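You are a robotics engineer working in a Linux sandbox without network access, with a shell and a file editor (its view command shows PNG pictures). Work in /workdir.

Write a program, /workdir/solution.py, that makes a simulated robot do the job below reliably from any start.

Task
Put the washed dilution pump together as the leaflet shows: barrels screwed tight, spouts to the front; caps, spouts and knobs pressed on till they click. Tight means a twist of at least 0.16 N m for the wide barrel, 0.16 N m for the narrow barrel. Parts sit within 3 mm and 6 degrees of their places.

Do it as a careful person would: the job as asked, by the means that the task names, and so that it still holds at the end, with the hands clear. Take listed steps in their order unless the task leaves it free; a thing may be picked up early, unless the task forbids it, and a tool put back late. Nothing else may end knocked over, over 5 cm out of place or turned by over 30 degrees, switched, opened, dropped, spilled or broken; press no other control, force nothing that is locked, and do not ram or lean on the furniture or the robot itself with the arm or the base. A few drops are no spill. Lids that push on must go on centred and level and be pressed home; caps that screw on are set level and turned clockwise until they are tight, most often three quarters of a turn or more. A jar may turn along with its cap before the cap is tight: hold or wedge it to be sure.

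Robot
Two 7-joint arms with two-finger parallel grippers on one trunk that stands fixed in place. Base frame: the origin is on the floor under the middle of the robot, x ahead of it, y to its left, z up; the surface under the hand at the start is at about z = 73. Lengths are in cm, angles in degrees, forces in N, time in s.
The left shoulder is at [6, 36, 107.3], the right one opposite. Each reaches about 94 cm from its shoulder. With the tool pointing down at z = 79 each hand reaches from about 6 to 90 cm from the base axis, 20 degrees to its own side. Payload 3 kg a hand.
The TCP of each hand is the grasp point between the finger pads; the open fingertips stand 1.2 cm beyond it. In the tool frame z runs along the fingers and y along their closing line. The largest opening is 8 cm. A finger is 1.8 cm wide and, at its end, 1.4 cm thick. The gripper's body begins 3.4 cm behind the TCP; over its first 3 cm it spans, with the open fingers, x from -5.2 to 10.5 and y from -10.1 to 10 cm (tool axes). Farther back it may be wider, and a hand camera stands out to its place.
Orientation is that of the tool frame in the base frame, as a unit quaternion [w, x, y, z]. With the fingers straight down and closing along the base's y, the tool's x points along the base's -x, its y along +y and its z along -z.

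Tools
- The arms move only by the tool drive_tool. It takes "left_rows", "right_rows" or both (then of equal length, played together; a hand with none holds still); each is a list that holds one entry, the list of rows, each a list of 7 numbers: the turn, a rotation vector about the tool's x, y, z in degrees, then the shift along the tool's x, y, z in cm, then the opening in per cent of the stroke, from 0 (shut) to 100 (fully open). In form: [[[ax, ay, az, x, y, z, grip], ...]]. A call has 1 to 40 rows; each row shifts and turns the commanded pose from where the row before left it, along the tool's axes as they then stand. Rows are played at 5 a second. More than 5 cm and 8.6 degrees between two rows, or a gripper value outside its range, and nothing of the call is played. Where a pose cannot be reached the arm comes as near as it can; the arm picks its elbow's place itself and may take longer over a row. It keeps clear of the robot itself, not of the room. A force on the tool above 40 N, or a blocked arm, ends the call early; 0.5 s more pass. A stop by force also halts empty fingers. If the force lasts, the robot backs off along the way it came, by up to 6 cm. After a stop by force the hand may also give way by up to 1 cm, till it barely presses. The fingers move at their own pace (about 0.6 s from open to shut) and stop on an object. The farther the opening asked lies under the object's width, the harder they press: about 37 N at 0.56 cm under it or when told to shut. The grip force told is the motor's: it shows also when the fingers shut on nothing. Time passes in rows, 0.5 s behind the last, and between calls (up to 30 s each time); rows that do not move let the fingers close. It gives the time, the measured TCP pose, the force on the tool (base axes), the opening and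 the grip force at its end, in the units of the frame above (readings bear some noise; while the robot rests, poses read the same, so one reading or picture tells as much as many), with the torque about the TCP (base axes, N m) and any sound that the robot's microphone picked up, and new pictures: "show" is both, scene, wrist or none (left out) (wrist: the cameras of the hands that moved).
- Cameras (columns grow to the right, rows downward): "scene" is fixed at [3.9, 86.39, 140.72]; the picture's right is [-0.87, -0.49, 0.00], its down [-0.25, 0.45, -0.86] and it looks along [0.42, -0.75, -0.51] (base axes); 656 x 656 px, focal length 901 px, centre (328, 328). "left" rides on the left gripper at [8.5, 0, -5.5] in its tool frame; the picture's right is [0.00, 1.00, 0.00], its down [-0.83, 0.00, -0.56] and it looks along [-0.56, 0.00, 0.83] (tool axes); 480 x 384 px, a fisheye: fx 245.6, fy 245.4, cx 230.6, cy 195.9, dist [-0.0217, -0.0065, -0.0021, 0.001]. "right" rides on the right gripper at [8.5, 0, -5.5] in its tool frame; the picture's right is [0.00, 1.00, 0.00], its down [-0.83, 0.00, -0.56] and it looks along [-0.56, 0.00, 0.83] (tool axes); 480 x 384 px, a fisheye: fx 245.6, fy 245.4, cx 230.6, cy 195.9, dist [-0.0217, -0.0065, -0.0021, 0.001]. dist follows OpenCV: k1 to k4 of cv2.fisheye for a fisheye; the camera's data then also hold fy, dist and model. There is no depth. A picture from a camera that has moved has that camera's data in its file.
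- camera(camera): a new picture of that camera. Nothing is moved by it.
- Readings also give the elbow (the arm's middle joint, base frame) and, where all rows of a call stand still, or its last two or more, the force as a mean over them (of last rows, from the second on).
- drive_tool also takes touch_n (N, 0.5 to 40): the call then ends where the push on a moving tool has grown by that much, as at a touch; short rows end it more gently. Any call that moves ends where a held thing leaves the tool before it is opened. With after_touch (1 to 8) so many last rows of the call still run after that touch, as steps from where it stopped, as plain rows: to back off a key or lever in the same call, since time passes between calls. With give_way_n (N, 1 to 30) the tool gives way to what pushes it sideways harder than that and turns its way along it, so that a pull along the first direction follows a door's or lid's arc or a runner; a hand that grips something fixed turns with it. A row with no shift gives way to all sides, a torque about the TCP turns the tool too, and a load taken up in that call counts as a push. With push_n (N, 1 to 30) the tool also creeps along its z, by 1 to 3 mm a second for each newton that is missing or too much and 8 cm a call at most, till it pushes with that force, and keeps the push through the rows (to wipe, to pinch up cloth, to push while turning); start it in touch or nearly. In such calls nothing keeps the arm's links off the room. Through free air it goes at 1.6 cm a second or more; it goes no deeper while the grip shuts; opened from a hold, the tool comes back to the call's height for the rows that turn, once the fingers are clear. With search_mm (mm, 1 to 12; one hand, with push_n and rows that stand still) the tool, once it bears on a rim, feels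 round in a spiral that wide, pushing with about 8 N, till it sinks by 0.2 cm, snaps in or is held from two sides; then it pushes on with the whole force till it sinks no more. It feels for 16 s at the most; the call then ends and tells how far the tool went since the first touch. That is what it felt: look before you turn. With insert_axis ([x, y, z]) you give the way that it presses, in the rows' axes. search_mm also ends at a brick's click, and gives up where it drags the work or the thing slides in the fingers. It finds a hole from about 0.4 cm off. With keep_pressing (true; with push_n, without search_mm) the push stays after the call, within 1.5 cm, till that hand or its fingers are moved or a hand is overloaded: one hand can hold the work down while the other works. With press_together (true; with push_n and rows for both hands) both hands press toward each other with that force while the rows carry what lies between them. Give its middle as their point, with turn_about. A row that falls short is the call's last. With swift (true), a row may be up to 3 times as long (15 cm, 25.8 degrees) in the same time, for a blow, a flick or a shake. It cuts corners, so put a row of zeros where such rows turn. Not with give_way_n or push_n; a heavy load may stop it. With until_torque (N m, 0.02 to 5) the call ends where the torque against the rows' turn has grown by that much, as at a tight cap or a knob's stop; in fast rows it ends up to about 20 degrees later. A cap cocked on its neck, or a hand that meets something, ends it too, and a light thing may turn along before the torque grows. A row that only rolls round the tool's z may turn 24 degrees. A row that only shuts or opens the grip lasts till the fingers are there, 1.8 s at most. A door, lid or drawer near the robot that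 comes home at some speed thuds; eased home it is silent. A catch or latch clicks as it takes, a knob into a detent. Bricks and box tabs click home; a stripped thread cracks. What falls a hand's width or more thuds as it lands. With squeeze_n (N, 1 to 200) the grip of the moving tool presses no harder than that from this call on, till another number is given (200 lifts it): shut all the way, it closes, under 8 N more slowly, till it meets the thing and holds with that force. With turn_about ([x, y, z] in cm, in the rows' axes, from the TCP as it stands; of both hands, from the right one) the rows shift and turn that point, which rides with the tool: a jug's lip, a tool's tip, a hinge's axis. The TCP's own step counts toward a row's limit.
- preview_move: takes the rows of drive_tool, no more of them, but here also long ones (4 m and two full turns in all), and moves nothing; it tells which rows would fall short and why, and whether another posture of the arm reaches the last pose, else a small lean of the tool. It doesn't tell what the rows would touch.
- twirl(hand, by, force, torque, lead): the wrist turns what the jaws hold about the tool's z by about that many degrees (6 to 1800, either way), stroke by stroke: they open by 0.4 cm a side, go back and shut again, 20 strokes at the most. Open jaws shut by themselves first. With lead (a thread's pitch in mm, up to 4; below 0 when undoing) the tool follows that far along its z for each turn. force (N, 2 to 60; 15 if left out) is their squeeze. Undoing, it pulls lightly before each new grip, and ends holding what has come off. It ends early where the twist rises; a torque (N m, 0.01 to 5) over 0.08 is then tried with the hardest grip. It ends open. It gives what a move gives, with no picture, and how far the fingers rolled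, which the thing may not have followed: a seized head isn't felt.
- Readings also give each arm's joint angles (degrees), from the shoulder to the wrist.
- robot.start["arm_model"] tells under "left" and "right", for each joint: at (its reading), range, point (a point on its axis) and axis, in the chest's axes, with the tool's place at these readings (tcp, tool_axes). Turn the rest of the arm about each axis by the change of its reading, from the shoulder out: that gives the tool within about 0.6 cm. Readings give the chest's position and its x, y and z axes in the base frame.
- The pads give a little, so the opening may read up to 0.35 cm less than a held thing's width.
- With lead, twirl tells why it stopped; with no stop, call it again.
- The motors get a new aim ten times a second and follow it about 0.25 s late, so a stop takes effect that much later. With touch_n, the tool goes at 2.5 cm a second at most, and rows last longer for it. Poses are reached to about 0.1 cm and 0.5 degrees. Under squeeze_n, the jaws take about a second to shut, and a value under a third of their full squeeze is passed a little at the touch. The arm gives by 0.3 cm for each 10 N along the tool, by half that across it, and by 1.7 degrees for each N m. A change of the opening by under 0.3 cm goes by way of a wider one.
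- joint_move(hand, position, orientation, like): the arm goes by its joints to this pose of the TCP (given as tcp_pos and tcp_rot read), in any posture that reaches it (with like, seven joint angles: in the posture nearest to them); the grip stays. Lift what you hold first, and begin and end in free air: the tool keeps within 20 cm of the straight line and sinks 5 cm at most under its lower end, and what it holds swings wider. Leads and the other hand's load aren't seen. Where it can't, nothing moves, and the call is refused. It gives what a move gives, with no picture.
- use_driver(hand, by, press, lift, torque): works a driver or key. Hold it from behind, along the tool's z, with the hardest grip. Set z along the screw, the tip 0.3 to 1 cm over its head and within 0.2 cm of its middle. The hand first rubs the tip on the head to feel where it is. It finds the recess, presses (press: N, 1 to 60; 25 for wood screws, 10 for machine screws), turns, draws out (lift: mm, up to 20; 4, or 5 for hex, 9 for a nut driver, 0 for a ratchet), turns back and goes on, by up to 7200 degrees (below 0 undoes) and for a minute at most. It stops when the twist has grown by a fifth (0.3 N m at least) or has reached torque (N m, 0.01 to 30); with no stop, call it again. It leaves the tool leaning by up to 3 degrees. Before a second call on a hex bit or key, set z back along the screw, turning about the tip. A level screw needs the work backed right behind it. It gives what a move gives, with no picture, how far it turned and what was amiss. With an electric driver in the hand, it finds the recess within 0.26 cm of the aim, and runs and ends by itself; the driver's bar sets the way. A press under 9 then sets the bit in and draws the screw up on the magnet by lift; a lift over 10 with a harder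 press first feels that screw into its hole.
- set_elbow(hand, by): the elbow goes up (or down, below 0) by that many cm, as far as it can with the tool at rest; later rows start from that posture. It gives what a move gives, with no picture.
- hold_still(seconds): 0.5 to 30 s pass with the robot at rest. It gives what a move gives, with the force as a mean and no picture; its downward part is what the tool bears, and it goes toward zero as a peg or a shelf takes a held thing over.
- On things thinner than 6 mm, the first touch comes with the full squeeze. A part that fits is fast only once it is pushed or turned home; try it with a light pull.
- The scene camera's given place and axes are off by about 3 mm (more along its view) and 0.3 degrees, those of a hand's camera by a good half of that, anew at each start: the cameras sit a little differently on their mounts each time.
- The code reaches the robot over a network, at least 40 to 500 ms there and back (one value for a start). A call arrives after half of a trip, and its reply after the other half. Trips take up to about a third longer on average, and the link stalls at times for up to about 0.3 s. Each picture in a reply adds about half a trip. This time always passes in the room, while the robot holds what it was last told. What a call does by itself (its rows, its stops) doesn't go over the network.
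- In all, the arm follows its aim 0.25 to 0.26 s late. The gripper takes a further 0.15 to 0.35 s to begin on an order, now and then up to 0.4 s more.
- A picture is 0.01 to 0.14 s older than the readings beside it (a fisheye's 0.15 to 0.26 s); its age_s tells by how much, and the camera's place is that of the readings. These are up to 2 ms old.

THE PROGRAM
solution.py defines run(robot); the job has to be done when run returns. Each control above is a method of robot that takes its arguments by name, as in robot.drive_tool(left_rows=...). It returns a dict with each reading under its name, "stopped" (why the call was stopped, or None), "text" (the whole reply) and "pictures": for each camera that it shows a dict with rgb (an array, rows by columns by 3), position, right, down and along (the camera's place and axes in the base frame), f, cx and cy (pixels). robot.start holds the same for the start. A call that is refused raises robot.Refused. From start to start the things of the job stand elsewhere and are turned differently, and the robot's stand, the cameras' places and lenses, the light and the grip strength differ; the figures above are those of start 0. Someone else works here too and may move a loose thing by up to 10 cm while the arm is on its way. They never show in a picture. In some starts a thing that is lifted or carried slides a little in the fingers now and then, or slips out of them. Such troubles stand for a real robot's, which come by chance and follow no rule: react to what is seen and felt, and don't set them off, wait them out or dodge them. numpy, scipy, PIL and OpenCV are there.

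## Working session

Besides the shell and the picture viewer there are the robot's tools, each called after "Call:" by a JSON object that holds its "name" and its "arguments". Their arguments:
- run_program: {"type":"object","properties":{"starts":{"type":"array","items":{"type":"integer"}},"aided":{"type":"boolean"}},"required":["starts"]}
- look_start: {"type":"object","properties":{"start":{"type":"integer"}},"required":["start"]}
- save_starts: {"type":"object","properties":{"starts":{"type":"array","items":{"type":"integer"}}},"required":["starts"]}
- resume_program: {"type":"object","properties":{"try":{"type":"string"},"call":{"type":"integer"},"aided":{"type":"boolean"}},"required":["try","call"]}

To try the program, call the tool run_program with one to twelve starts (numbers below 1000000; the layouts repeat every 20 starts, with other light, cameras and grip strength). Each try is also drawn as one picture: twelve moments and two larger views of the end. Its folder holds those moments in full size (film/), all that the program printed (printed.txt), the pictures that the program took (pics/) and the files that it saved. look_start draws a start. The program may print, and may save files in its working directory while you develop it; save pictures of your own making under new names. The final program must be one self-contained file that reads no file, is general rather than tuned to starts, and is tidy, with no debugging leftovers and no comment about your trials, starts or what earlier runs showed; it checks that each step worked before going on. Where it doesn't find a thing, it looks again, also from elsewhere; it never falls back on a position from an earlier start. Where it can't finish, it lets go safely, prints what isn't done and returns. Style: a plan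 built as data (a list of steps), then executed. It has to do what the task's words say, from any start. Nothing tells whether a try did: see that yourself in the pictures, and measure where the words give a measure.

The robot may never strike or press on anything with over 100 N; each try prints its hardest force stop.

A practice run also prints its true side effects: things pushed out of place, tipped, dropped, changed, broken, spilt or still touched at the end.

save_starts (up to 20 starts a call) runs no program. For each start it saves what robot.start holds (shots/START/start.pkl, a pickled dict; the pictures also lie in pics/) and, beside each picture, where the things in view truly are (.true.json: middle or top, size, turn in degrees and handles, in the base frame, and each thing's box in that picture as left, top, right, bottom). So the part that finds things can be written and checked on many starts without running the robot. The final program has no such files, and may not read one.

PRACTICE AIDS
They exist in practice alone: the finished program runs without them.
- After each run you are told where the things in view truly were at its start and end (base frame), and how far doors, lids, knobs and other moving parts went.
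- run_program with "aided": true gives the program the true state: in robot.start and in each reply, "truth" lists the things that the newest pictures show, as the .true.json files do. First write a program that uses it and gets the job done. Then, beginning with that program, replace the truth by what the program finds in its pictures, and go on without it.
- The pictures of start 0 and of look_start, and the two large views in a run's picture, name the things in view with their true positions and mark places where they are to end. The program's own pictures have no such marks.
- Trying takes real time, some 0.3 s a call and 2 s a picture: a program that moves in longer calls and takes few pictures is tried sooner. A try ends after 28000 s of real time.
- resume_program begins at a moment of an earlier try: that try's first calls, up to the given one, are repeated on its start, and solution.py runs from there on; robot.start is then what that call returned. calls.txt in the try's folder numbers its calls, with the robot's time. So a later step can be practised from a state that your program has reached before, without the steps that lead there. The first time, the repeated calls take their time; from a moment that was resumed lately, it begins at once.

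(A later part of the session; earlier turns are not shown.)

```bash
cd /workdir && cat src/g_*.py src/h_*.py
```

```text
# ----------------------------------------------------------------------------- what stands on the table

TABLE = 73.0
WORK_AREA = (22, -56), (100, 58)
SURE = 0.36


class World:
    """The pump's base, the mats, the parts, and the heights of everything else."""

    def __init__(self, kinds):
        self.parts = [Part(kind) for kind in kinds]
        self.base, self.table, self.mats, self.leaflet = None, TABLE, [], None
        self.clutter = np.zeros((0, 3))
        self.ground = Sheet((20, -62), (108, 62), 0.5)
        self.heights = None
        self.mirages, self.sockets = [], []

    def solids(self, without=()):
        return [(BASE, self.base)] + [(part.kind.shape, part.pose) for part in self.parts
                                      if part.pose is not None and part not in without]

    def obstacles(self, without=(), bold=0):
        """Points on everything that stands on the table. The map of unknown things errs large; bold trims it."""
        clutter = self.clutter
        if bold:
            clutter = self.surface(ndimage.grey_erosion(np.where(self.heights > self.table + 3.5, self.heights, self.table), bold))
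        points = np.concatenate([clutter - 0.4 * Z] + [carry(pose, shape.skin) for shape, pose in self.solids(without)])
        return points[points[:, 2] > self.table + 0.3]

    def floor(self, points, margin=0.0):
        level = np.full(points.shape[:-1], self.table)
        for _, pose in self.mats:
            level[(np.abs(carry(inverse(pose), points)[..., :2]) < np.array([9, 15]) + margin).all(-1)] = self.table + 0.8
        return level

    def over_floor(self, shape, poses):
        points = carry(poses, shape.skin)
        return (points[..., 2] - self.floor(points, 0.3)).min(-1)

    def vacant(self, points, without=(), depth=0.0):
        """Whether these points lie outside all known things."""
        points = np.atleast_2d(points)
        return all(shape.distance(carry(inverse(pose), points)).min() > -depth for shape, pose in self.solids(without)
                   if length(points[0] - carry(pose, shape.middle)) < shape.reach + 10)

    def find_base(self, views):
        found = []
        for _, plate in Sheet(*WORK_AREA).rectangles(views, "white", (13, 21.8), TABLE + 1.4, 2):
            for side in (0, 180):
                near = best_views(views, plate[:3, 3], 6)
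                pose = fit(BASE, plate @ pose_of(-1.4 * Z, turn(Z, side)), near, LEVEL)
                found.append((match(BASE, pose, near), pose))
        score, pose = max(found, key=lambda item: item[0], default=(0, None))
        if score < 0.42:
            raise Trouble("the pump's base is not to be seen")
        self.move_base(pose)

    def find_mats(self, views):
        self.mats = [(MAT, fit(MAT, shifted(top, -0.8 * Z), views, LEVEL, windows=(4, 2, 1.5)))
                     for score, top in Sheet(*WORK_AREA).rectangles(views, "white", (18, 30), self.table + 0.8, 2) if score > 0.7]

    def calibrate(self, views):
        """Finds the base's place and how the cameras sit on their mounts, together."""
        start = shifted(self.base, (TABLE - self.base[2, 3]) * Z)
        self.move_base(fit(BASE, start, views, (2, 2, 0.05, 0.01, 0.01, 10), calibrate=True))
        self.table = self.base[2, 3]

    def move_base(self, pose):
        for part in self.parts:
            if part.fitted:
                part.pose = pose @ inverse(self.base) @ part.pose
        self.base = pose

    def follow_base(self, views):
        """Checks that the base is where it was, or near; it is loose on the table."""
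        pose = fit(BASE, self.base, views, (0.5, 0.5, 0.01, 0.01, 0.01, 3), windows=(7, 5, 3, 2, 1.5))
        score = match(BASE, pose, views)
        if score > 0.25 and score > match(BASE, self.base, views) + 0.08:
            self.move_base(pose)
        return score > 0.25

    def seated(self, step, view):
        return True

    def candidates(self, kind, sheet, views, lies, raised=0.0):
        def allowed(spot):
            return (length(spot - self.base[:3, 3]) < 62 and self.vacant(spot, depth=-0.25) and not (kind.is_ball and self.buried(spot))
                    and (self.leaflet is None or not self.under_leaflet(spot)[2])
                    and not any(k is kind and length(spot - at) < 2 for k, at in self.mirages))

        found = hunt(kind, sheet, views, self.table + raised, lies, allowed, lambda spot: self.floor(spot[None], -1.0)[0] + raised)
        return [(score, pose) for score, pose in found if self.plausible(kind, pose)]

    def buried(self, point):
        tall = self.clutter[self.clutter[:, 2] > self.table + 5]
        return np.sum(length(tall[:, :2] - point[:2]) < 0.8) > 1

    def plausible(self, kind, pose):
        """A loose part neither sinks into anything nor floats."""
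        skin, middle = carry(pose, kind.shape.skin), carry(pose, kind.shape.middle)
        on_base = BASE.distance(carry(inverse(self.base), skin)).min() < 0.6
        others = np.concatenate([carry(at, np.vstack([shape.skin, shape.middle])) for shape, at in self.solids()])
        return (self.table - 0.7 < skin[:, 2].min() and (on_base or skin[:, 2].min() < self.table + 2.6)
                and self.vacant(skin, depth=0.4) and self.vacant(middle) and kind.shape.gaps(pose[None], others, 0)[0] > -0.4)

    def put(self, part, pose):
        """Notes where a part is, and strikes what had been mapped there as something unknown."""
        part.pose = part.kind.squared(pose)
        part.last_seen = part.middle
        self.clutter = self.clutter[part.kind.shape.distance(carry(inverse(part.pose), self.clutter)) > 1.5]

    def refit(self, kind, pose, views, spread=1.0):
        """Fits a loose part to the views, without letting it sink into what it rests on."""
        pose = fit(kind.shape, pose, views, spread * np.array([0.5, 0.5, 0.5, 10, 10, 20]))
        gap = kind.shape.lowest(pose) - self.floor(carry(pose, kind.shape.middle)[None], -0.5)[0]
        if gap < -0.1 or kind.is_ball and gap < 0.35:
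            pose = fit(kind.shape, shifted(pose, -gap * Z), views, (0.3, 0.3, 0.005, 3, 3, 5), windows=(3, 2, 1.5))
        return pose

    def recognise(self, part, views, span):
        """Finds the part, however it lies, in close views of the place where it was last seen."""
        part.pose, centre = None, part.last_seen
        twin = next((p for p in self.parts if p is not part and p.kind.is_ball and part.kind.is_ball and not p.fitted), None)
        sheet = Sheet(centre - span, centre + span, 0.125 if span < 6 else 0.25)
        near_base = BASE.distance(carry(inverse(self.base), centre[None]))[0] < span
        found = []
        for kind in [part.kind] + ([twin.kind] if twin else []):
            for raised in (0.0, 5.0)[:1 + int(near_base and span > 6)]:
                for _, pose in self.candidates(kind, sheet, views, [0 * Z, *kind.lies], raised)[:3]:
                    pose = self.refit(kind, pose, views)
                    found.append((kind.proof(pose, views), kind, pose))
        found = [item for item in found if item[0] > SURE and self.plausible(*item[1:])]
        if found:
            _, kind, pose = max(found, key=lambda item: item[0] - 0.004 * length(item[2][:2, 3] - centre[:2]))
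            if kind is not part.kind:
                part.last_seen = centre if twin.pose is None else twin.last_seen
            self.put(part if kind is part.kind else twin, pose)
        return part.pose is not None

    def assign(self, kinds, sheet, views, least, upright=False):
        """Gives the lost parts of these kinds the best places that the pictures show, surest first."""
        lost = [part for part in self.parts if part.pose is None and part.kind in kinds]
        found = [(score, kind, pose) for kind in dict.fromkeys(part.kind for part in lost)
                 for score, pose in self.candidates(kind, sheet, views, [0 * Z] if upright else [0 * Z, *kind.lies])]
        for score, kind, pose in sorted(found, key=lambda item: -item[0]):
            part = next((part for part in lost if part.kind is kind and part.pose is None), None)
            if part and score > least and self.plausible(kind, pose):
                self.put(part, pose)

    def survey(self, views):
        """Finds everything anew in views of the whole table."""
        for part in self.parts:
            if not part.fitted:
                part.pose = part.last_seen = None
        self.find_base(views)
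        self.calibrate(views)
        self.find_mats(views)
        self.find_leaflet(views)
        self.clutter = self.clutter[:0]
        sheet, kinds = Sheet(*WORK_AREA), [part.kind for part in self.parts if not part.kind.is_ball]
        self.assign(kinds, sheet, views, 0.43, upright=True)
        self.assign(kinds, sheet, views, 0.3)
        self.map_clutter(views)
        for kind in (LARGE_BALL, SMALL_BALL):
            self.assign([kind], sheet, views, 0.05)

    def find_leaflet(self, views):
        """The leaflet's foot lies on the border of something tall, and it faces the pump."""
        tall = ndimage.binary_opening(carve(self.ground, views, self.solids(), self.mats, self.table) > self.table + 8, iterations=8)
        border = (ndimage.binary_dilation(tall) & ~ndimage.binary_erosion(tall, iterations=5, border_value=1))[::3, ::3]
        feet = np.insert(self.ground.place(3 * np.argwhere(border)), 2, self.table, 1)
        feet = feet[np.abs(feet[:, 1]) < 42]
        yaws = heading(feet - self.base[:3, 3])[:, None] + np.arange(-40, 41, 4)
        guesses = pose_of(feet[:, None], turn(Z, yaws)).reshape(-1, 4, 4)
        likely = distinct([(score, pose) for score, pose in zip(bright_sheet(guesses, views), guesses) if score > 0.2], 3)
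        poses = []
        for _, guess in likely[:4]:
            slid = fit(LEAFLET, guess, views, LEVEL, windows=(10, 7, 5)) @ pose_of(np.outer(np.arange(-16, 16.1, 0.5), Y))
            poses.append(fit(LEAFLET, slid[bright_sheet(slid, views).argmax()], views, LEVEL, windows=(7, 5, 3, 2)))
        self.leaflet = max([(0.5, None)] + [(match(LEAFLET, pose, views), pose) for pose in poses], key=lambda item: item[0])[1]

    def under_leaflet(self, points, margin=0.0):
        """For each point: how far it lies behind the leaflet's foot and to its side, and whether the leaflet hides it."""
        x, y, _ = np.moveaxis(carry(inverse(self.leaflet), points), -1, 0)
        return x, np.abs(y), (np.abs(y) < 21 + margin * (1 + x / 4)) & (x > -margin) & (x < 20)

    def map_clutter(self, views):
        heights = carve(self.ground, views, self.solids(), self.mats, self.table)
        places = np.column_stack([self.ground.places, heights.ravel()])
        if self.leaflet is not None:
            behind, aside, hidden = self.under_leaflet(places, 2.5)
            places[hidden, 2] = self.table + ((aside < 21.5) * ((behind + 0.5) * 1.73).clip(0, 26.6))[hidden]
        known = np.concatenate([carry(pose, shape.skin) for shape, pose in self.solids()])
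        shaded = (self.floor(places, 1.5) > self.table) | (cKDTree(known[:, :2]).query(places[:, :2])[0] < 2.5)
        places[places[:, 2] < self.table + np.where(shaded, 5, 0.8), 2] = self.table
        heights = places[:, 2].reshape(heights.shape)
        self.heights = np.where(shaded.reshape(heights.shape), ndimage.grey_opening(heights, 7), ndimage.grey_opening(heights, 2))
        self.clutter = self.surface(cv2.dilate(self.heights, np.ones((2, 2), np.uint8), anchor=(0, 0))[::2, ::2], 2)

    def surface(self, tops, step=1):
        """Points on the tops and flanks of a height map, whose cells span so many cells of the ground's raster."""
        feet = cv2.erode(tops, np.ones((3, 3), np.uint8))
        return np.array([(*self.ground.place(step * (cell + 0.5) - 0.5), z) for cell in np.argwhere(tops > self.table + 0.5)
                         for z in np.arange(tops[tuple(cell)], feet[tuple(cell)] - 0.1, -1.5)]).reshape(-1, 3)

    def free_spots(self):
        """Places on the bare table, with the free room round each."""
        places = np.column_stack([self.ground.places, self.heights.ravel()])
        taken = ((places[:, 2] > self.table) | (self.floor(places) > self.table)).reshape(self.heights.shape)
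        for shape, pose in self.solids():
            cells = ((carry(pose, shape.skin)[:, :2] - self.ground.low) / self.ground.pitch).astype(int)
            taken[tuple(cells.clip(0, np.array(taken.shape) - 1).T)] = True
        taken[:16] = True
        room = ndimage.distance_transform_edt(~taken) * self.ground.pitch
        return places.reshape(*room.shape, 3)[::4, ::4].reshape(-1, 3), room[::4, ::4].ravel()



# ----------------------------------------------------------------------------- choosing grips, views and ways

LENS, GAZE = np.array([8.5, 0, -5.5]), unit([-0.56, 0, 0.83])
LINK_RADIUS = 6.5
SIDE_LIMIT = 56.0           # arms and hands stay this near to the robot's middle line
TRAVEL_ROOM = 2.5
BACK_OFF = 2.0              # the fingers come and go along their own length for this far


def backed(tool, by=BACK_OFF):
    return tool @ pose_of(np.multiply.outer(by, -Z))


@dataclass(eq=False)
class Hold:
    """A hand's hold on a part: the tool's pose and opening for taking it, and the part's pose in the tool frame."""
    hand: Hand
    part: Part
    grip: Grip
    tool: np.ndarray
    gape: float
    inside: np.ndarray
    cost: float


class Planner:
    def __init__(self, world, hands):
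        self.world, self.hands = world, hands
        self.parks = {hand: pose_of((39, -45 * hand.arm.hand, 114), turn(Z, -90 * hand.arm.hand) @ DOWN) for hand in hands}
        self.parked = {hand: hand.arm.posture(self.parks[hand][None])[1] for hand in hands}

    def other(self, hand):
        return self.hands[1 - self.hands.index(hand)]

    def hand_room(self, tools, opening, points):
        """Free room round the fingers and round the rest of the hand."""
        over_floor = HAND.lowest(tools) - self.world.floor(tools[:, :3, 3], 10)
        return (fingers_shape(round(opening, 1)).gaps(tools, points, TRAVEL_ROOM + 0.1),
                np.minimum(HAND.gaps(tools, points, TRAVEL_ROOM + 0.1), over_floor))

    def arm_room(self, hand, joints, points):
        """Free room between the arm and the things, the table, the sides and the other arm at rest."""
        mine, other = hand.arm.spheres(joints), self.other(hand)
        beside = cKDTree(other.arm.spheres(self.parked[other])[0]).query(mine)[0] - LINK_RADIUS
        within = np.minimum(SIDE_LIMIT - np.abs(mine[..., 1]), beside).min(1)
        things = cKDTree(points).query(mine[:, :-3], distance_upper_bound=15)[0]
        return np.minimum(within, np.minimum(things, mine[:, :-3, 2] - self.world.table).min(1)) - LINK_RADIUS

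    def rate(self, hands, tools, opening, points):
        """For each hand, the cost of each tool pose: infinite if it is out of reach or too near to something."""
        costs = {hand: np.full(len(tools), np.inf) for hand in hands}
        if not len(tools):
            return costs
        fingers, body = self.hand_room(tools, opening, points)
        slack = np.minimum(fingers / 0.8, body / 2.5)
        free = np.flatnonzero(slack > 0.15)
        for hand in hands if len(free) else ():
            strain, joints = hand.arm.posture(tools[free])
            least = np.minimum(slack[free], self.arm_room(hand, joints, points) / 5).clip(None, 1)
            costs[hand][free] = np.where((least > 0.15) & (strain < 50), strain + 10 * (1 - least) ** 2, np.inf)
        return costs

    def cheapest(self, costs, tools, opening, points, own, width):
        """The index of the cheapest tool pose that the hand can leave both with the part and without it."""
        rises = np.outer((0.7, 1.5, 2.5, 4, 6, 8, 11), Z)
        for index in np.argsort(costs)[:40]:
            if np.isfinite(costs[index]):
                back = backed(tools[index], np.linspace(0.3, 1, 3) * BACK_OFF)
                empty = self.hand_room(np.concatenate([back, shifted(back[-1], rises)]), opening, np.concatenate([points, own[index]]))
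                fingers, body = np.hstack([empty, self.hand_room(shifted(tools[index], rises), width, points)])
                if fingers.min() > 0.1 and body.min() > 0.25:
                    return index
        return None

    def holds(self, part, bold=0, without=()):
        """The best way for each hand to take the part with each of its grips.

        Bold also tries it off the pads' middle, and from wide open with the part near one finger, which sweeps it in."""
        kind, points = part.kind, self.world.obstacles([part, *without], bold)
        own = carry(part.pose, kind.shape.skin)
        slides = np.outer((0, 0.45, -0.45) if bold else (0,), X)
        spun = np.repeat(part.pose @ pose_of(rot=turn(Z, kind.spins)), len(slides), 0)
        nudges = np.tile(pose_of(slides), (len(kind.spins), 1, 1))
        sweeps = (0, 1, -1) if bold and kind.shape.height < 3 and kind.shape.reach < 3 else (0,)
        found = []
        for grip, sweep in itertools.product(kind.grips, sweeps):
            gape = round(WIDEST if sweep else grip.opening, 1)
            aside = pose_of(sweep * (WIDEST - grip.opening) / 2 * Y)
            tools = spun @ grip.tool @ nudges
            spare = np.minimum(self.world.over_floor(fingers_shape(gape), tools @ aside),
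                               fingers_shape(gape).lowest(tools @ aside) - own[:, 2].min() + 0.1)
            tools = shifted(tools, np.outer((0.12 - spare).clip(0), Z))
            inside = inverse(tools) @ spun
            x, y, z = np.moveaxis(carry(inside, grip.line), -1, 0)
            bite = np.minimum(0.9 - np.abs(x), 0.95 - np.abs(z - 0.2)).max(1)
            roll = np.abs(tools[:, 2, 1])
            fit = (tilt_of(tools) > 128) & (bite > 0.15) & (np.abs(y).max(1) < 0.25)
            fit &= roll < (0.15 if sweep else 0.43 if grip.width > 0.6 else 1)
            for miss in part.misses:
                fit &= (length(tools[:, :3, 3] - miss[:3, 3]) > 1.5) | (length(turn_vector(tools[:, :3, :3] @ miss[:3, :3].T)) > 25)
            if fit.any():
                fit[fit] = (fingers_shape(round(grip.width, 1)).gaps(tools[fit], own, 1) > -0.15) & (HAND.gaps(tools[fit], own, 1) > 0.25)
            extra = (grip.cost + 8 * (0.6 - bite).clip(0) + 8 * roll + (180 - tilt_of(tools)) / 30 + 3 * abs(sweep))[fit]
            tools, inside = tools[fit] @ aside, inside[fit]
            for hand, costs in self.rate(self.hands, tools, gape, points).items():
                best = self.cheapest(costs + extra, tools, gape, points, [own] * len(tools), grip.width)
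                if best is not None:
                    idle = 2.0 * (hand.off(self.parks[hand]) < 3)
                    found.append(Hold(hand, part, grip, tools[best], gape, inside[best], costs[best] + extra[best] + idle))
        return sorted(found, key=lambda hold: hold.cost)

    def placing(self, hold, goals, extra):
        """The cost and the part's pose of the best goal at which the hand can let go of it."""
        points, opening = self.world.obstacles([hold.part]), hold.grip.opening
        tools = goals @ inverse(hold.inside)
        fit = (tilt_of(tools) > 70) & (self.world.over_floor(fingers_shape(round(opening, 1)), tools) > 0.1)
        costs = self.rate([hold.hand], tools[fit], opening, points)[hold.hand] + extra[fit]
        best = self.cheapest(costs, tools[fit], opening, points, carry(goals[fit], hold.part.kind.shape.skin), hold.grip.width)
        return (np.inf, None) if best is None else (costs[best], goals[fit][best])

    def seats(self, step):
        """The part's poses at the end of its way in, with what each costs."""
        lifts = np.arange(0, step.play + 0.01, 0.3)
        spun = self.world.base @ step.entered @ pose_of(rot=turn(Z, step.kind.spins))
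        return np.concatenate([shifted(spun, lift * Z) for lift in lifts]), np.repeat(3 * lifts, len(spun))

    def stands(self, part, tilt):
        """Poses on the bare table from which the part comes to rest upright, or more so than with this tilt."""
        kind, (places, room) = part.kind, self.world.free_spots()
        awkward = 1.5 * (14 - room).clip(0) + 0.15 * length(places - part.last_seen) + 0.15 * length(places - (50, 8, TABLE))
        awkward += 0.6 * np.maximum(40 - places[:, 0], places[:, 0] - 70).clip(0) + 0.5 * (np.abs(places[:, 1]) - 28).clip(0)
        spots = distinct([(-awkward[k], pose_of(places[k])) for k in np.argsort(awkward)[:150] if room[k] > kind.shape.reach + 2], 8)[:3]
        leans = {0: 0.0}
        for lean in range(8, 150, 8) if kind.spins == ROUND and tilt > 30 else ():
            rest = kind.topples_to(lean + 8)
            if rest < tilt - 20:
                leans[lean] = leans[-lean] = rest / 6 + abs(lean - rest) / 6
        goals = [(kind.resting(turn(Z, yaw) @ turn(Y, lean), spot[:3, 3] + lift * Z), cost + 5 * lift - 0.3 * worth)
                 for worth, spot in spots for lean, cost in leans.items() for yaw in range(0, 360, 30) for lift in (0, 0.5)]
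        return np.array([goal for goal, _ in goals]).reshape(-1, 4, 4), np.array([cost for _, cost in goals])

    def pairing(self, holds, goals, extra, enough=np.inf):
        """The hold that is best for both taking the part and letting it go at one of the goals."""
        best = enough, None
        for hold in holds:
            if hold.cost < best[0]:
                best = min(best, (hold.cost + self.placing(hold, goals, extra)[0], hold), key=lambda item: item[0])
        return best

    def choose(self, step, part):
        """A hold on the part, and whether it serves the step at once; if not, the part is first stood somewhere better."""
        for bold in (0, 1, 2, 3):
            holds = self.holds(part, bold)
            cost, hold = self.pairing(holds, *self.seats(step)) if step else (np.inf, None)
            detour = self.pairing(holds, *self.stands(part, tilt_of(part.pose)), cost - 14)[1] if cost > 18 and part.kind is not SPOUT_KIND else None
            if hold or detour:
                return detour or hold, not detour
        return None, False

    def blocker(self, part):
        """A loose part that stands in the way of taking this one, and can itself be taken."""
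        near = [other for other in self.world.parts if other.pose is not None and other is not part and not other.fitted
                and other.kind is not SPOUT_KIND and length(other.middle - part.middle) < 14]
        near.sort(key=lambda other: length(other.middle - part.middle) - other.kind.shape.height)
        for without in [[other] for other in near[:4]] + [near]:
            if self.holds(part, 1, without):
                movable = next((other for other in without if self.choose(None, other)[0]), None)
                if movable:
                    return movable
        return None

    def viewpoint(self, hands, target, distance, earlier=(), without=(), steep=False):
        """A hand and a tool pose from which its camera has the target in clear view, unlike the earlier views."""
        yaw, pitch, away = grid(np.arange(0, 360, 30), (-15, 0, 17, 34), distance * np.array([1, 1.25, 1.6, 2])).T
        rots = turn(Z, yaw) @ DOWN @ turn(Y, pitch)
        tools = pose_of(target - (rots @ (LENS + np.outer(away, GAZE))[..., None])[..., 0], rots)
        eyes, everything = carry(tools, LENS), self.world.obstacles()
        sight = target + np.linspace(0.12, 0.8, 16)[:, None, None] * (eyes - target)
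        hidden = cKDTree(self.world.obstacles(without)).query(sight, distance_upper_bound=2)[0].min(0)
        extra = 8 * (away / distance - 1) + 8 * ramp(hidden, 1.6, 0.6) + (np.abs(pitch - 34) if steep else np.abs(pitch - 5) / 8)
        for view in earlier:
            extra += 12 * ramp(angle_between(eyes - target, view.eye - target), 45, 10)
        extra[np.minimum(*self.hand_room(tools, STROKE, everything)) < TRAVEL_ROOM] = np.inf
        found = []
        for hand in hands:
            strain, joints = hand.arm.posture(tools)
            costs = extra + strain + np.abs(joints - hand.joints).max(1) / 60 + 100 * (self.arm_room(hand, joints, everything) < 2)
            found.append((costs.min(), hand, tools[costs.argmin()]))
        cost, hand, tool = min(found, key=lambda item: item[0])
        if cost > 60:
            raise Trouble("there is no place to look from")
        return hand, tool

    def travel_room(self, tools, opening, points, hold):
        room = np.minimum(*self.hand_room(tools, opening, points))
        if hold:
            shape, poses = hold.part.kind.shape, tools @ hold.inside
            over_floor = shape.lowest(poses) - self.world.floor(tools[:, :3, 3], 5)
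            room = np.minimum(room, np.minimum(shape.gaps(poses, points, TRAVEL_ROOM + 0.1), over_floor))
        return room

    def crossing(self, hand, target, hold):
        """The lowest poses over the hand and over the target between which the arm swings clear, and its joints at the end."""
        points, opening = self.world.obstacles(), max(hand.opening, hand.grip * STROKE / 100)
        rises = np.array([0, 1.5, 3, 4.5, 6, 8, 10, 13, 16, 20, 25, 30])
        ends = [shifted(pose, np.outer(rises, Z)) for pose in (hand.pose, target)]
        (_, starts), (strain, goals) = (hand.arm.posture(poses) for poses in ends)
        starts = starts - starts[0] + hand.joints
        open_ends = [np.flatnonzero(self.travel_room(poses, opening, points, hold) > TRAVEL_ROOM) for poses in ends]
        best = -np.inf, None
        for a, b in sorted(itertools.product(*open_ends), key=lambda pair: rises[pair[0]] + rises[pair[1]]):
            if strain[b] < 50:
                count = 3 + int(length(ends[0][a, :3, 3] - ends[1][b, :3, 3]) / 2.5 + np.abs(goals[b] - starts[a]).max() / 12)
                joints = np.linspace(starts[a], goals[b], count)
                room = min(self.travel_room(hand.arm.forward(joints)[0], opening, points, hold).min(),
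                           self.arm_room(hand, joints[1:], points).min() + 1.5)
                best = max(best, (room, (ends[0][a], ends[1][b], goals[b], ends[1][open_ends[1][0]])), key=lambda item: item[0])
                if room > TRAVEL_ROOM - 0.3:
                    break
        if best[0] < 1:
            raise Trouble("there is no clear way there")
        return best[1]
```

```bash
cd /workdir && cat src/i_*.py src/j_*.py
```

```text
# ----------------------------------------------------------------------------- doing the work

# For each look over the table: the cameras' x, the left one's y, the right one's y, the hands' turn and their lean.
SURVEY = ((34, 38, -8, 0, 15), (34, 14, -32, 0, 15), (56, 14, -32, 0, 15),
          (56, 38, -8, 0, 15), (78, 38, -8, 170, 25), (78, 14, -32, 170, 25))
SURVEY_HEIGHT = 105.0
TIGHT = 0.25                # N m, with a margin over what counts as tight
THREAD = 3.0                # mm a turn
ATTEMPTS = 12


class Fitter:
    """Carries out the steps of the plan, one hand at a time."""

    def __init__(self, robot, plan):
        self.link = Link(robot)
        self.hands = self.link.hands
        self.world = World([step.kind for step in plan])
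        self.planner = Planner(self.world, self.hands)
        self.hold, self.overview = None, []

    # ---- getting about

    def check(self, hand, reply, target=None):
        """Raises if the move lost the part, was stopped or fell short."""
        if self.hold and self.hold.hand is hand and hand.opening < min(0.6 * self.hold.grip.width, self.hold.grip.width - 0.2):
            part, self.hold = self.hold.part, None
            part.last_seen, part.misses = np.array([*hand.pose[:2, 3], self.world.table + 1]), []
            part.dropped = True
            raise Trouble(f"the {part.kind.name} slipped from the fingers")
        if target is not None and hand.off(target) > 1.0:
            raise Trouble(f"the {hand.side} hand did not get there: {reply.get('stopped')}")

    def cross(self, hand, target):
        hold = self.hold if self.hold and self.hold.hand is hand else None
        top, over, joints, low = self.planner.crossing(hand, target, hold)
        if hand.off(top) > 0.5:
            self.check(hand, hand.go(top, pitch=3.0, rest=0))
        self.check(hand, hand.swing_to(over, joints), over)
        if hand.off(low) > 1.0:
            self.check(hand, hand.go(low, pitch=3.0, rest=1), low)
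        if hand.off(target) > 1.0:
            self.check(hand, hand.feel(target), target)

    def park(self, hand):
        if hand.off(self.planner.parks[hand]) > 3:
            self.cross(hand, self.planner.parks[hand])

    def travel(self, hand, target):
        self.park(self.planner.other(hand))
        self.cross(hand, target)

    def rise(self, hand, height):
        self.check(hand, hand.shift(height * Z, pitch=0.7))

    def withdraw(self, hand, height=1.0, **options):
        """Draws the open fingers back along their length, and goes up."""
        back = backed(hand.pose)
        path = [hand.line(hand.pose, back, 0.7, eased=False), hand.line(back, shifted(back, height * Z), 1.2)]
        return self.link.drive({hand: np.concatenate(path)}, **options)

    # ---- looking

    def snap(self, hand):
        return self.link.views(hand.stay(show="wrist"))[0]

    def look(self, hands, target, distance, earlier=(), **options):
        hand, tool = self.planner.viewpoint(hands, target, distance, earlier, **options)
        self.travel(hand, tool)
        return hand, self.snap(hand)

    def survey(self):
        """Looks over the whole table with both hands and finds what is on it."""
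        left, right = self.hands
        self.link.drive({hand: hand.path([shifted(hand.pose, max(0.1, SURVEY_HEIGHT - hand.pose[2, 3]) * Z)]) for hand in self.hands}, rest=0)
        self.overview = []
        for x, left_y, right_y, yaw, lean in SURVEY:
            paths = {}
            for hand, y, side in ((left, left_y, -1), (right, right_y, 1)):
                rot = turn(Z, side * yaw) @ DOWN @ turn(Y, lean)
                paths[hand] = hand.path([pose_of((*((x, y, 0) - rot @ LENS)[:2], SURVEY_HEIGHT), rot)])
            self.overview += self.link.views(self.link.drive(paths, show="wrist"))
        self.world.survey(self.overview)
        for hand in (right, left):
            self.park(hand)

    def study_base(self, hands, count):
        """Takes close views of the base, for its place and for the cameras' mounts."""
        views = []
        for hand in hands:
            own = []
            for _ in range(count):
                own.append(self.look([hand], carry(self.world.base, 5 * Z), 21, own)[1])
            views += own
        return views

    def locate(self, part):
        """Looks closely at the place where the part was last seen, and round it."""
        views, hands = [], self.hands
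        for distance in (28, 26, 22, 20) if part.dropped else (21, 19, 26):
            hand, view = self.look(hands, part.last_seen, distance, views, without=[part])
            views, hands = views[-1:] + [view], [hand]
            if len(views) > 1 and any(self.world.recognise(part, views, span) for span in (4, 18 if part.dropped else 13)):
                if max(length(view.eye - part.middle) for view in views) < 27 or distance <= 20:
                    break
        if part.pose is None:
            self.world.mirages.append((part.kind, part.last_seen))
            part.last_seen = None
            raise Trouble(f"the {part.kind.name} is not where it was")
        part.dropped = False
        return views

    def seek(self, part):
        """Picks the next likeliest place of a lost part: from the last look over the table, else from a new one."""
        self.world.assign([part.kind], Sheet(*WORK_AREA), self.overview, 0.2)
        if part.last_seen is None:
            self.world.mirages = []
            self.survey()
        if part.last_seen is None:
            raise Trouble(f"the {part.kind.name} is nowhere to be seen")

    def measure(self, view):
        """Finds how the held part sits in the fingers, and tells how far that is from what was thought."""
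        hold, shape = self.hold, self.hold.part.kind.shape
        before, axes = view.tool @ hold.inside, view.tool[:3, :3]
        slid = [turned(before, turn(axes[:, 1], angle), view.tool[:3, 3]) for angle in range(-30, 31, 6)]
        shifts = grid(np.linspace(-0.9, 0.9, 13), [0], np.linspace(-0.6, 1.5, 15)) @ axes.T
        poses = [fit(shape, pose, [view], (0.15, 0.03, 0.15, 0.7, 5, 0.7), axes) for pose in (before, scan(shape, slid, shifts, [view])[0][1])]
        pose = poses[int(match(shape, poses[1], [view]) > match(shape, poses[0], [view]) + 0.1)]
        if hold.part.kind.is_ball:
            pose = shifted(before, carry(pose, shape.middle) - carry(before, shape.middle))
        hold.inside = inverse(view.tool) @ pose
        return length(carry(pose, shape.hull) - carry(before, shape.hull)).max()

    # ---- taking and putting

    def hover(self, hold):
        """Brings the open hand over the part and gives the view from there."""
        hand, back = hold.hand, backed(hold.tool)
        top = carry(hold.part.pose, hold.part.kind.shape.hull)[:, 2].max()
        hand.grip = 100 * hold.gape / STROKE
        self.travel(hand, shifted(back, max(0, top + TRAVEL_ROOM + 0.2 - fingers_shape(STROKE).lowest(back)) * Z))
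        return self.link.views(hand.stay(2, show="wrist"))[0]

    def grasp(self, hold, tool):
        hand = hold.hand
        if not hand.go(backed(tool), tool, pitch=0.5, touch_n=4).get("stopped"):
            hand.settle(tool)
        if hand.off(tool) < 0.5:
            hand.open_to(0)
        if hand.off(tool) > 0.5 or not -0.45 < hand.opening - hold.grip.width < 0.3:
            hand.open_to(hold.grip.opening)
            self.withdraw(hand)
            raise Trouble(f"the fingers did not get the {hold.part.kind.name}")
        hold.inside = shifted(hold.inside, (tool[:3, 3] - hand.pose[:3, 3]) @ tool[:3, :3] * (1, 0, 1))
        self.hold, hold.part.pose = hold, None

    def take(self, hold, views):
        part, shape = hold.part, hold.part.kind.shape
        part.misses.append(hold.tool)
        view = self.hover(hold)
        pose = fit(shape, part.pose, views + [view], (0.3, 0.3, 0.3, 3, 3, 3), windows=(4, 3, 2, 1.5))
        if part.kind.proof(pose, [view]) < 0.15:
            part.misses.pop()
            raise Trouble(f"the {part.kind.name} has been moved")
        self.grasp(hold, shifted(hold.tool, (carry(pose, shape.middle) - part.middle) * (1, 1, 0)))
        self.rise(hold.hand, 3)

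    def let_go(self):
        hold, self.hold = self.hold, None
        hold.hand.open_to(hold.grip.opening, rows=2)
        self.world.put(hold.part, hold.hand.pose @ hold.inside)

    def approach(self, goals_of, headroom):
        """Brings the held part over the best of some goals, checks it there by eye, and gives the tool's pose at the goal."""
        hold = self.hold
        for _ in range(3):
            _, goal = self.planner.placing(hold, *goals_of())
            if goal is None:
                break
            self.travel(hold.hand, shifted(goal, (headroom(goal) + TRAVEL_ROOM + 0.3) * Z) @ inverse(hold.inside))
            view = self.snap(hold.hand)
            self.check(hold.hand, {})
            if self.measure(view) < 0.6:
                return goal, view
        raise Trouble(f"the {hold.part.kind.name} can't be put there as it is held")

    def stand_down(self, tilt=180):
        """Puts the held part on a free spot of the table, as upright as the hold allows."""
        hand, part = self.hold.hand, self.hold.part
        goal, _ = self.approach(lambda: self.planner.stands(part, tilt), lambda goal: 0)
        self.check(hand, hand.feel(shifted(goal, -0.15 * Z) @ inverse(self.hold.inside), pitch=0.3, touch=3))
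        self.let_go()
        part.misses = []
        self.withdraw(hand, 2)

    def sink(self, step, tool):
        """Lowers the part into its place, feeling for the way in wherever it is held up. Tells whether it is in."""
        hand = self.hold.hand
        above = shifted(tool, max(0, step.mouth + 0.4 - step.entry) * Z)
        if not hand.feel(above).get("stopped"):
            hand.settle(above)
        for _ in range(4):
            deepest = shifted(hand.pose, (tool[2, 3] - step.overtravel - hand.pose[2, 3]) * Z)
            reply = hand.feel(deepest, pitch=0.3, touch=3)
            self.check(hand, reply)
            left = hand.pose[2, 3] - tool[2, 3]
            if left < 0.45 and step.finish != "screw":
                return True
            self.check(hand, hand.push_down(8, rows=3, search_mm=4))
            sunk = left - (hand.pose[2, 3] - tool[2, 3])
            if left - sunk < 0.45 or sunk < 0.15:
                return -0.45 - step.play < left - sunk < 0.45
        return False

    def insert(self, step):
        hand = self.hold.hand
        for _ in range(3):
            base = self.world.base
            goal, view = self.approach(lambda: self.planner.seats(step), lambda goal: max(0, step.mouth - step.entry))
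            if not self.world.follow_base([view]):
                self.refind_base(hand)
                continue
            tool = self.world.base @ inverse(base) @ goal @ inverse(self.hold.inside)
            self.link.clicked = False
            if self.sink(step, tool):
                return
            self.rise(hand, max(0, tool[2, 3] + step.mouth - step.entry - hand.pose[2, 3]) + 1)
        raise Trouble(f"the {step.kind.name} would not go in")

    def refind_base(self, hand):
        views = []
        for _ in range(3):
            views.append(self.look([hand], carry(self.world.base, 5 * Z), 34, views)[1])
        self.world.find_base(views)

    def click(self, step):
        hand = self.hold.hand
        for force in (12, 20, 30):
            if not self.link.clicked:
                hand.push_down(force)
        hand.open_to(self.hold.grip.opening, rows=2)
        for _ in range(2):
            if not self.link.clicked:
                self.rise(hand, 0.3)
                hand.open_to(0)
                hand.push_down(30, rows=8)
                hand.open_to(self.hold.grip.opening, rows=2)
        self.let_go()
        if not self.link.clicked:
            raise Trouble(f"the {step.kind.name} did not click")

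    def screw(self, step):
        hold, hand = self.hold, self.hold.hand
        barrel = self.world.base @ step.entered
        along = inverse(hand.pose) @ barrel
        if length(along[:2, 3]) > 0.2 or tilt_of(along) < 178:
            self.let_go()
            hold.part.pose = barrel
            upright = [h for h in self.planner.holds(hold.part) if h.hand is hand and tilt_of(h.inside) > 179 and h.inside[2, 3] > 5]
            if not upright:
                raise Trouble(f"the {step.kind.name} can't be gripped from above")
            self.withdraw(hand)
            self.hover(upright[0])
            self.grasp(upright[0], upright[0].tool)
        hand.push_down(5, rows=3)
        self.hold, hold.part.pose, rolled = None, barrel, 0.0
        for _ in range(2):
            reply = self.link.call("twirl", hand=hand.side, by=1300, force=30, torque=TIGHT, lead=THREAD)
            rolled += float(reply.get("fingers rolled") or 0)
            hand.grip = 100 * hand.opening / STROKE
            if "rose to the torque" in reply["text"]:
                if rolled > 700:
                    return
                self.link.call("twirl", hand=hand.side, by=-rolled - 90, force=30, lead=-THREAD)
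                hand.open_to(hold.grip.opening)
                break
        raise Trouble(f"the {step.kind.name} did not come tight")

    def inspect(self, step, hand):
        """Draws back from the part and checks by eye that it sits in its place."""
        view = self.link.views(self.withdraw(hand, 5, show="wrist"))[0]
        if step.kind.is_ball:
            view = self.look([hand], carry(self.world.base @ step.home, 2 * Z), 19, steep=True)[1]
        self.world.follow_base([view])
        return self.world.seated(step, view)

    # ---- one step

    def make_room(self, part):
        other = self.planner.blocker(part)
        if other is None:
            part.misses = []
            raise Trouble(f"there is no room to take the {part.kind.name}")
        views = self.locate(other)
        hold, tilt = self.planner.choose(None, other)[0], tilt_of(other.pose)
        if hold:
            self.take(hold, views)
            self.stand_down(tilt)

    def attempt(self, step, part):
        if part.last_seen is None:
            self.seek(part)
        views = self.locate(part)
        (hold, direct), tilt = self.planner.choose(step, part), tilt_of(part.pose)
        if hold is None:
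            self.make_room(part)
            return False
        self.take(hold, views)
        if not direct:
            self.stand_down(tilt)
            return False
        self.insert(step)
        {"screw": self.screw, "click": self.click, "rest": lambda step: self.let_go()}[step.finish](step)
        if not self.inspect(step, hold.hand):
            raise Trouble(f"the {part.kind.name} does not sit in its place")
        part.pose, part.fitted = self.world.base @ step.home, True
        return True

    def free_hand(self):
        """Puts down what is held, on the table if there is any way to."""
        if self.hold:
            try:
                self.stand_down()
            except Trouble as trouble:
                print(f"  {trouble}")

    def carry_out(self, step):
        for _ in range(ATTEMPTS):
            loose = [part for part in self.world.parts if part.kind is step.kind and not part.fitted]
            part = min(loose, key=lambda part: (part.last_seen is None, len(part.misses)))
            try:
                if self.attempt(step, part):
                    return True
            except Trouble as trouble:
                print(f"  {trouble}")
                self.free_hand()
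        return False

    def prepare(self):
        self.survey()
        self.world.calibrate(self.overview + self.study_base(self.hands[::-1], 3))

    def finish(self):
        self.free_hand()
        for hand in self.hands:
            self.park(hand)


# ----------------------------------------------------------------------------- the plan

@dataclass(frozen=True)
class Step:
    """One part's way into the pump. Heights are those of its foot over the table."""
    kind: Kind
    place: tuple            # x and y in the base's frame
    mouth: float            # where it first meets the pump
    entry: float            # how far down the hand takes it
    seat: float             # where it ends
    finish: str = "rest"    # rest, screw or click
    play: float = 0.0       # how much higher it may be let go
    yaw: float = 0.0

    @property
    def entered(self):
        return pose_of((*self.place, self.entry), turn(Z, self.yaw))

    @property
    def home(self):
        return pose_of((*self.place, self.seat), turn(Z, self.yaw))

    @property
    def overtravel(self):
        return 0.0 if self.play else 0.35


WIDE, NARROW = (1.7, 4.5), (1.7, -4.5)

PLAN = [
    Step(LARGE_BALL, WIDE, mouth=6.2, entry=6.0, seat=3.0, play=0.9),
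    Step(SMALL_BALL, NARROW, mouth=6.2, entry=6.3, seat=3.6, play=0.9),
    Step(BLUE_CAGE, WIDE, mouth=6.2, entry=5.0, seat=5.0),
    Step(ORANGE_CAGE, NARROW, mouth=6.2, entry=5.0, seat=5.0),
    Step(WIDE_BARREL, WIDE, mouth=7.7, entry=5.9, seat=5.0, finish="screw"),
    Step(NARROW_BARREL, NARROW, mouth=7.7, entry=5.9, seat=5.0, finish="screw"),
    Step(WIDE_PLUNGER, WIDE, mouth=13.5, entry=7.8, seat=7.7, play=1.2),
    Step(NARROW_PLUNGER, NARROW, mouth=13.5, entry=7.8, seat=7.7, play=1.2),
    Step(BLUE_CAP, WIDE, mouth=17.05, entry=12.7, seat=12.7, finish="click"),
    Step(ORANGE_CAP, NARROW, mouth=17.05, entry=12.7, seat=12.7, finish="click"),
    Step(SPOUT_KIND, (-3.7, 4.5), mouth=5.0, entry=3.85, seat=3.85, finish="click", yaw=180),
    Step(SPOUT_KIND, (-3.7, -4.5), mouth=5.0, entry=3.85, seat=3.85, finish="click", yaw=180),
    Step(BAR_KIND, (1.7, 0.0), mouth=17.05, entry=15.2, seat=15.2, yaw=90),
    Step(KNOB_KIND, WIDE, mouth=17.05, entry=16.0, seat=16.0, finish="click"),
    Step(KNOB_KIND, NARROW, mouth=17.05, entry=16.0, seat=16.0, finish="click"),
]


def run(robot):
    fitter, left = Fitter(robot, PLAN), list(PLAN)
    try:
        fitter.prepare()
        while left and fitter.carry_out(left[0]):
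            print(f"{left.pop(0).kind.name}: in place")
        fitter.finish()
    except Trouble as trouble:
        print(trouble)
    print("not done: " + ", ".join(step.kind.name for step in left) if left else "the pump is put together")
```

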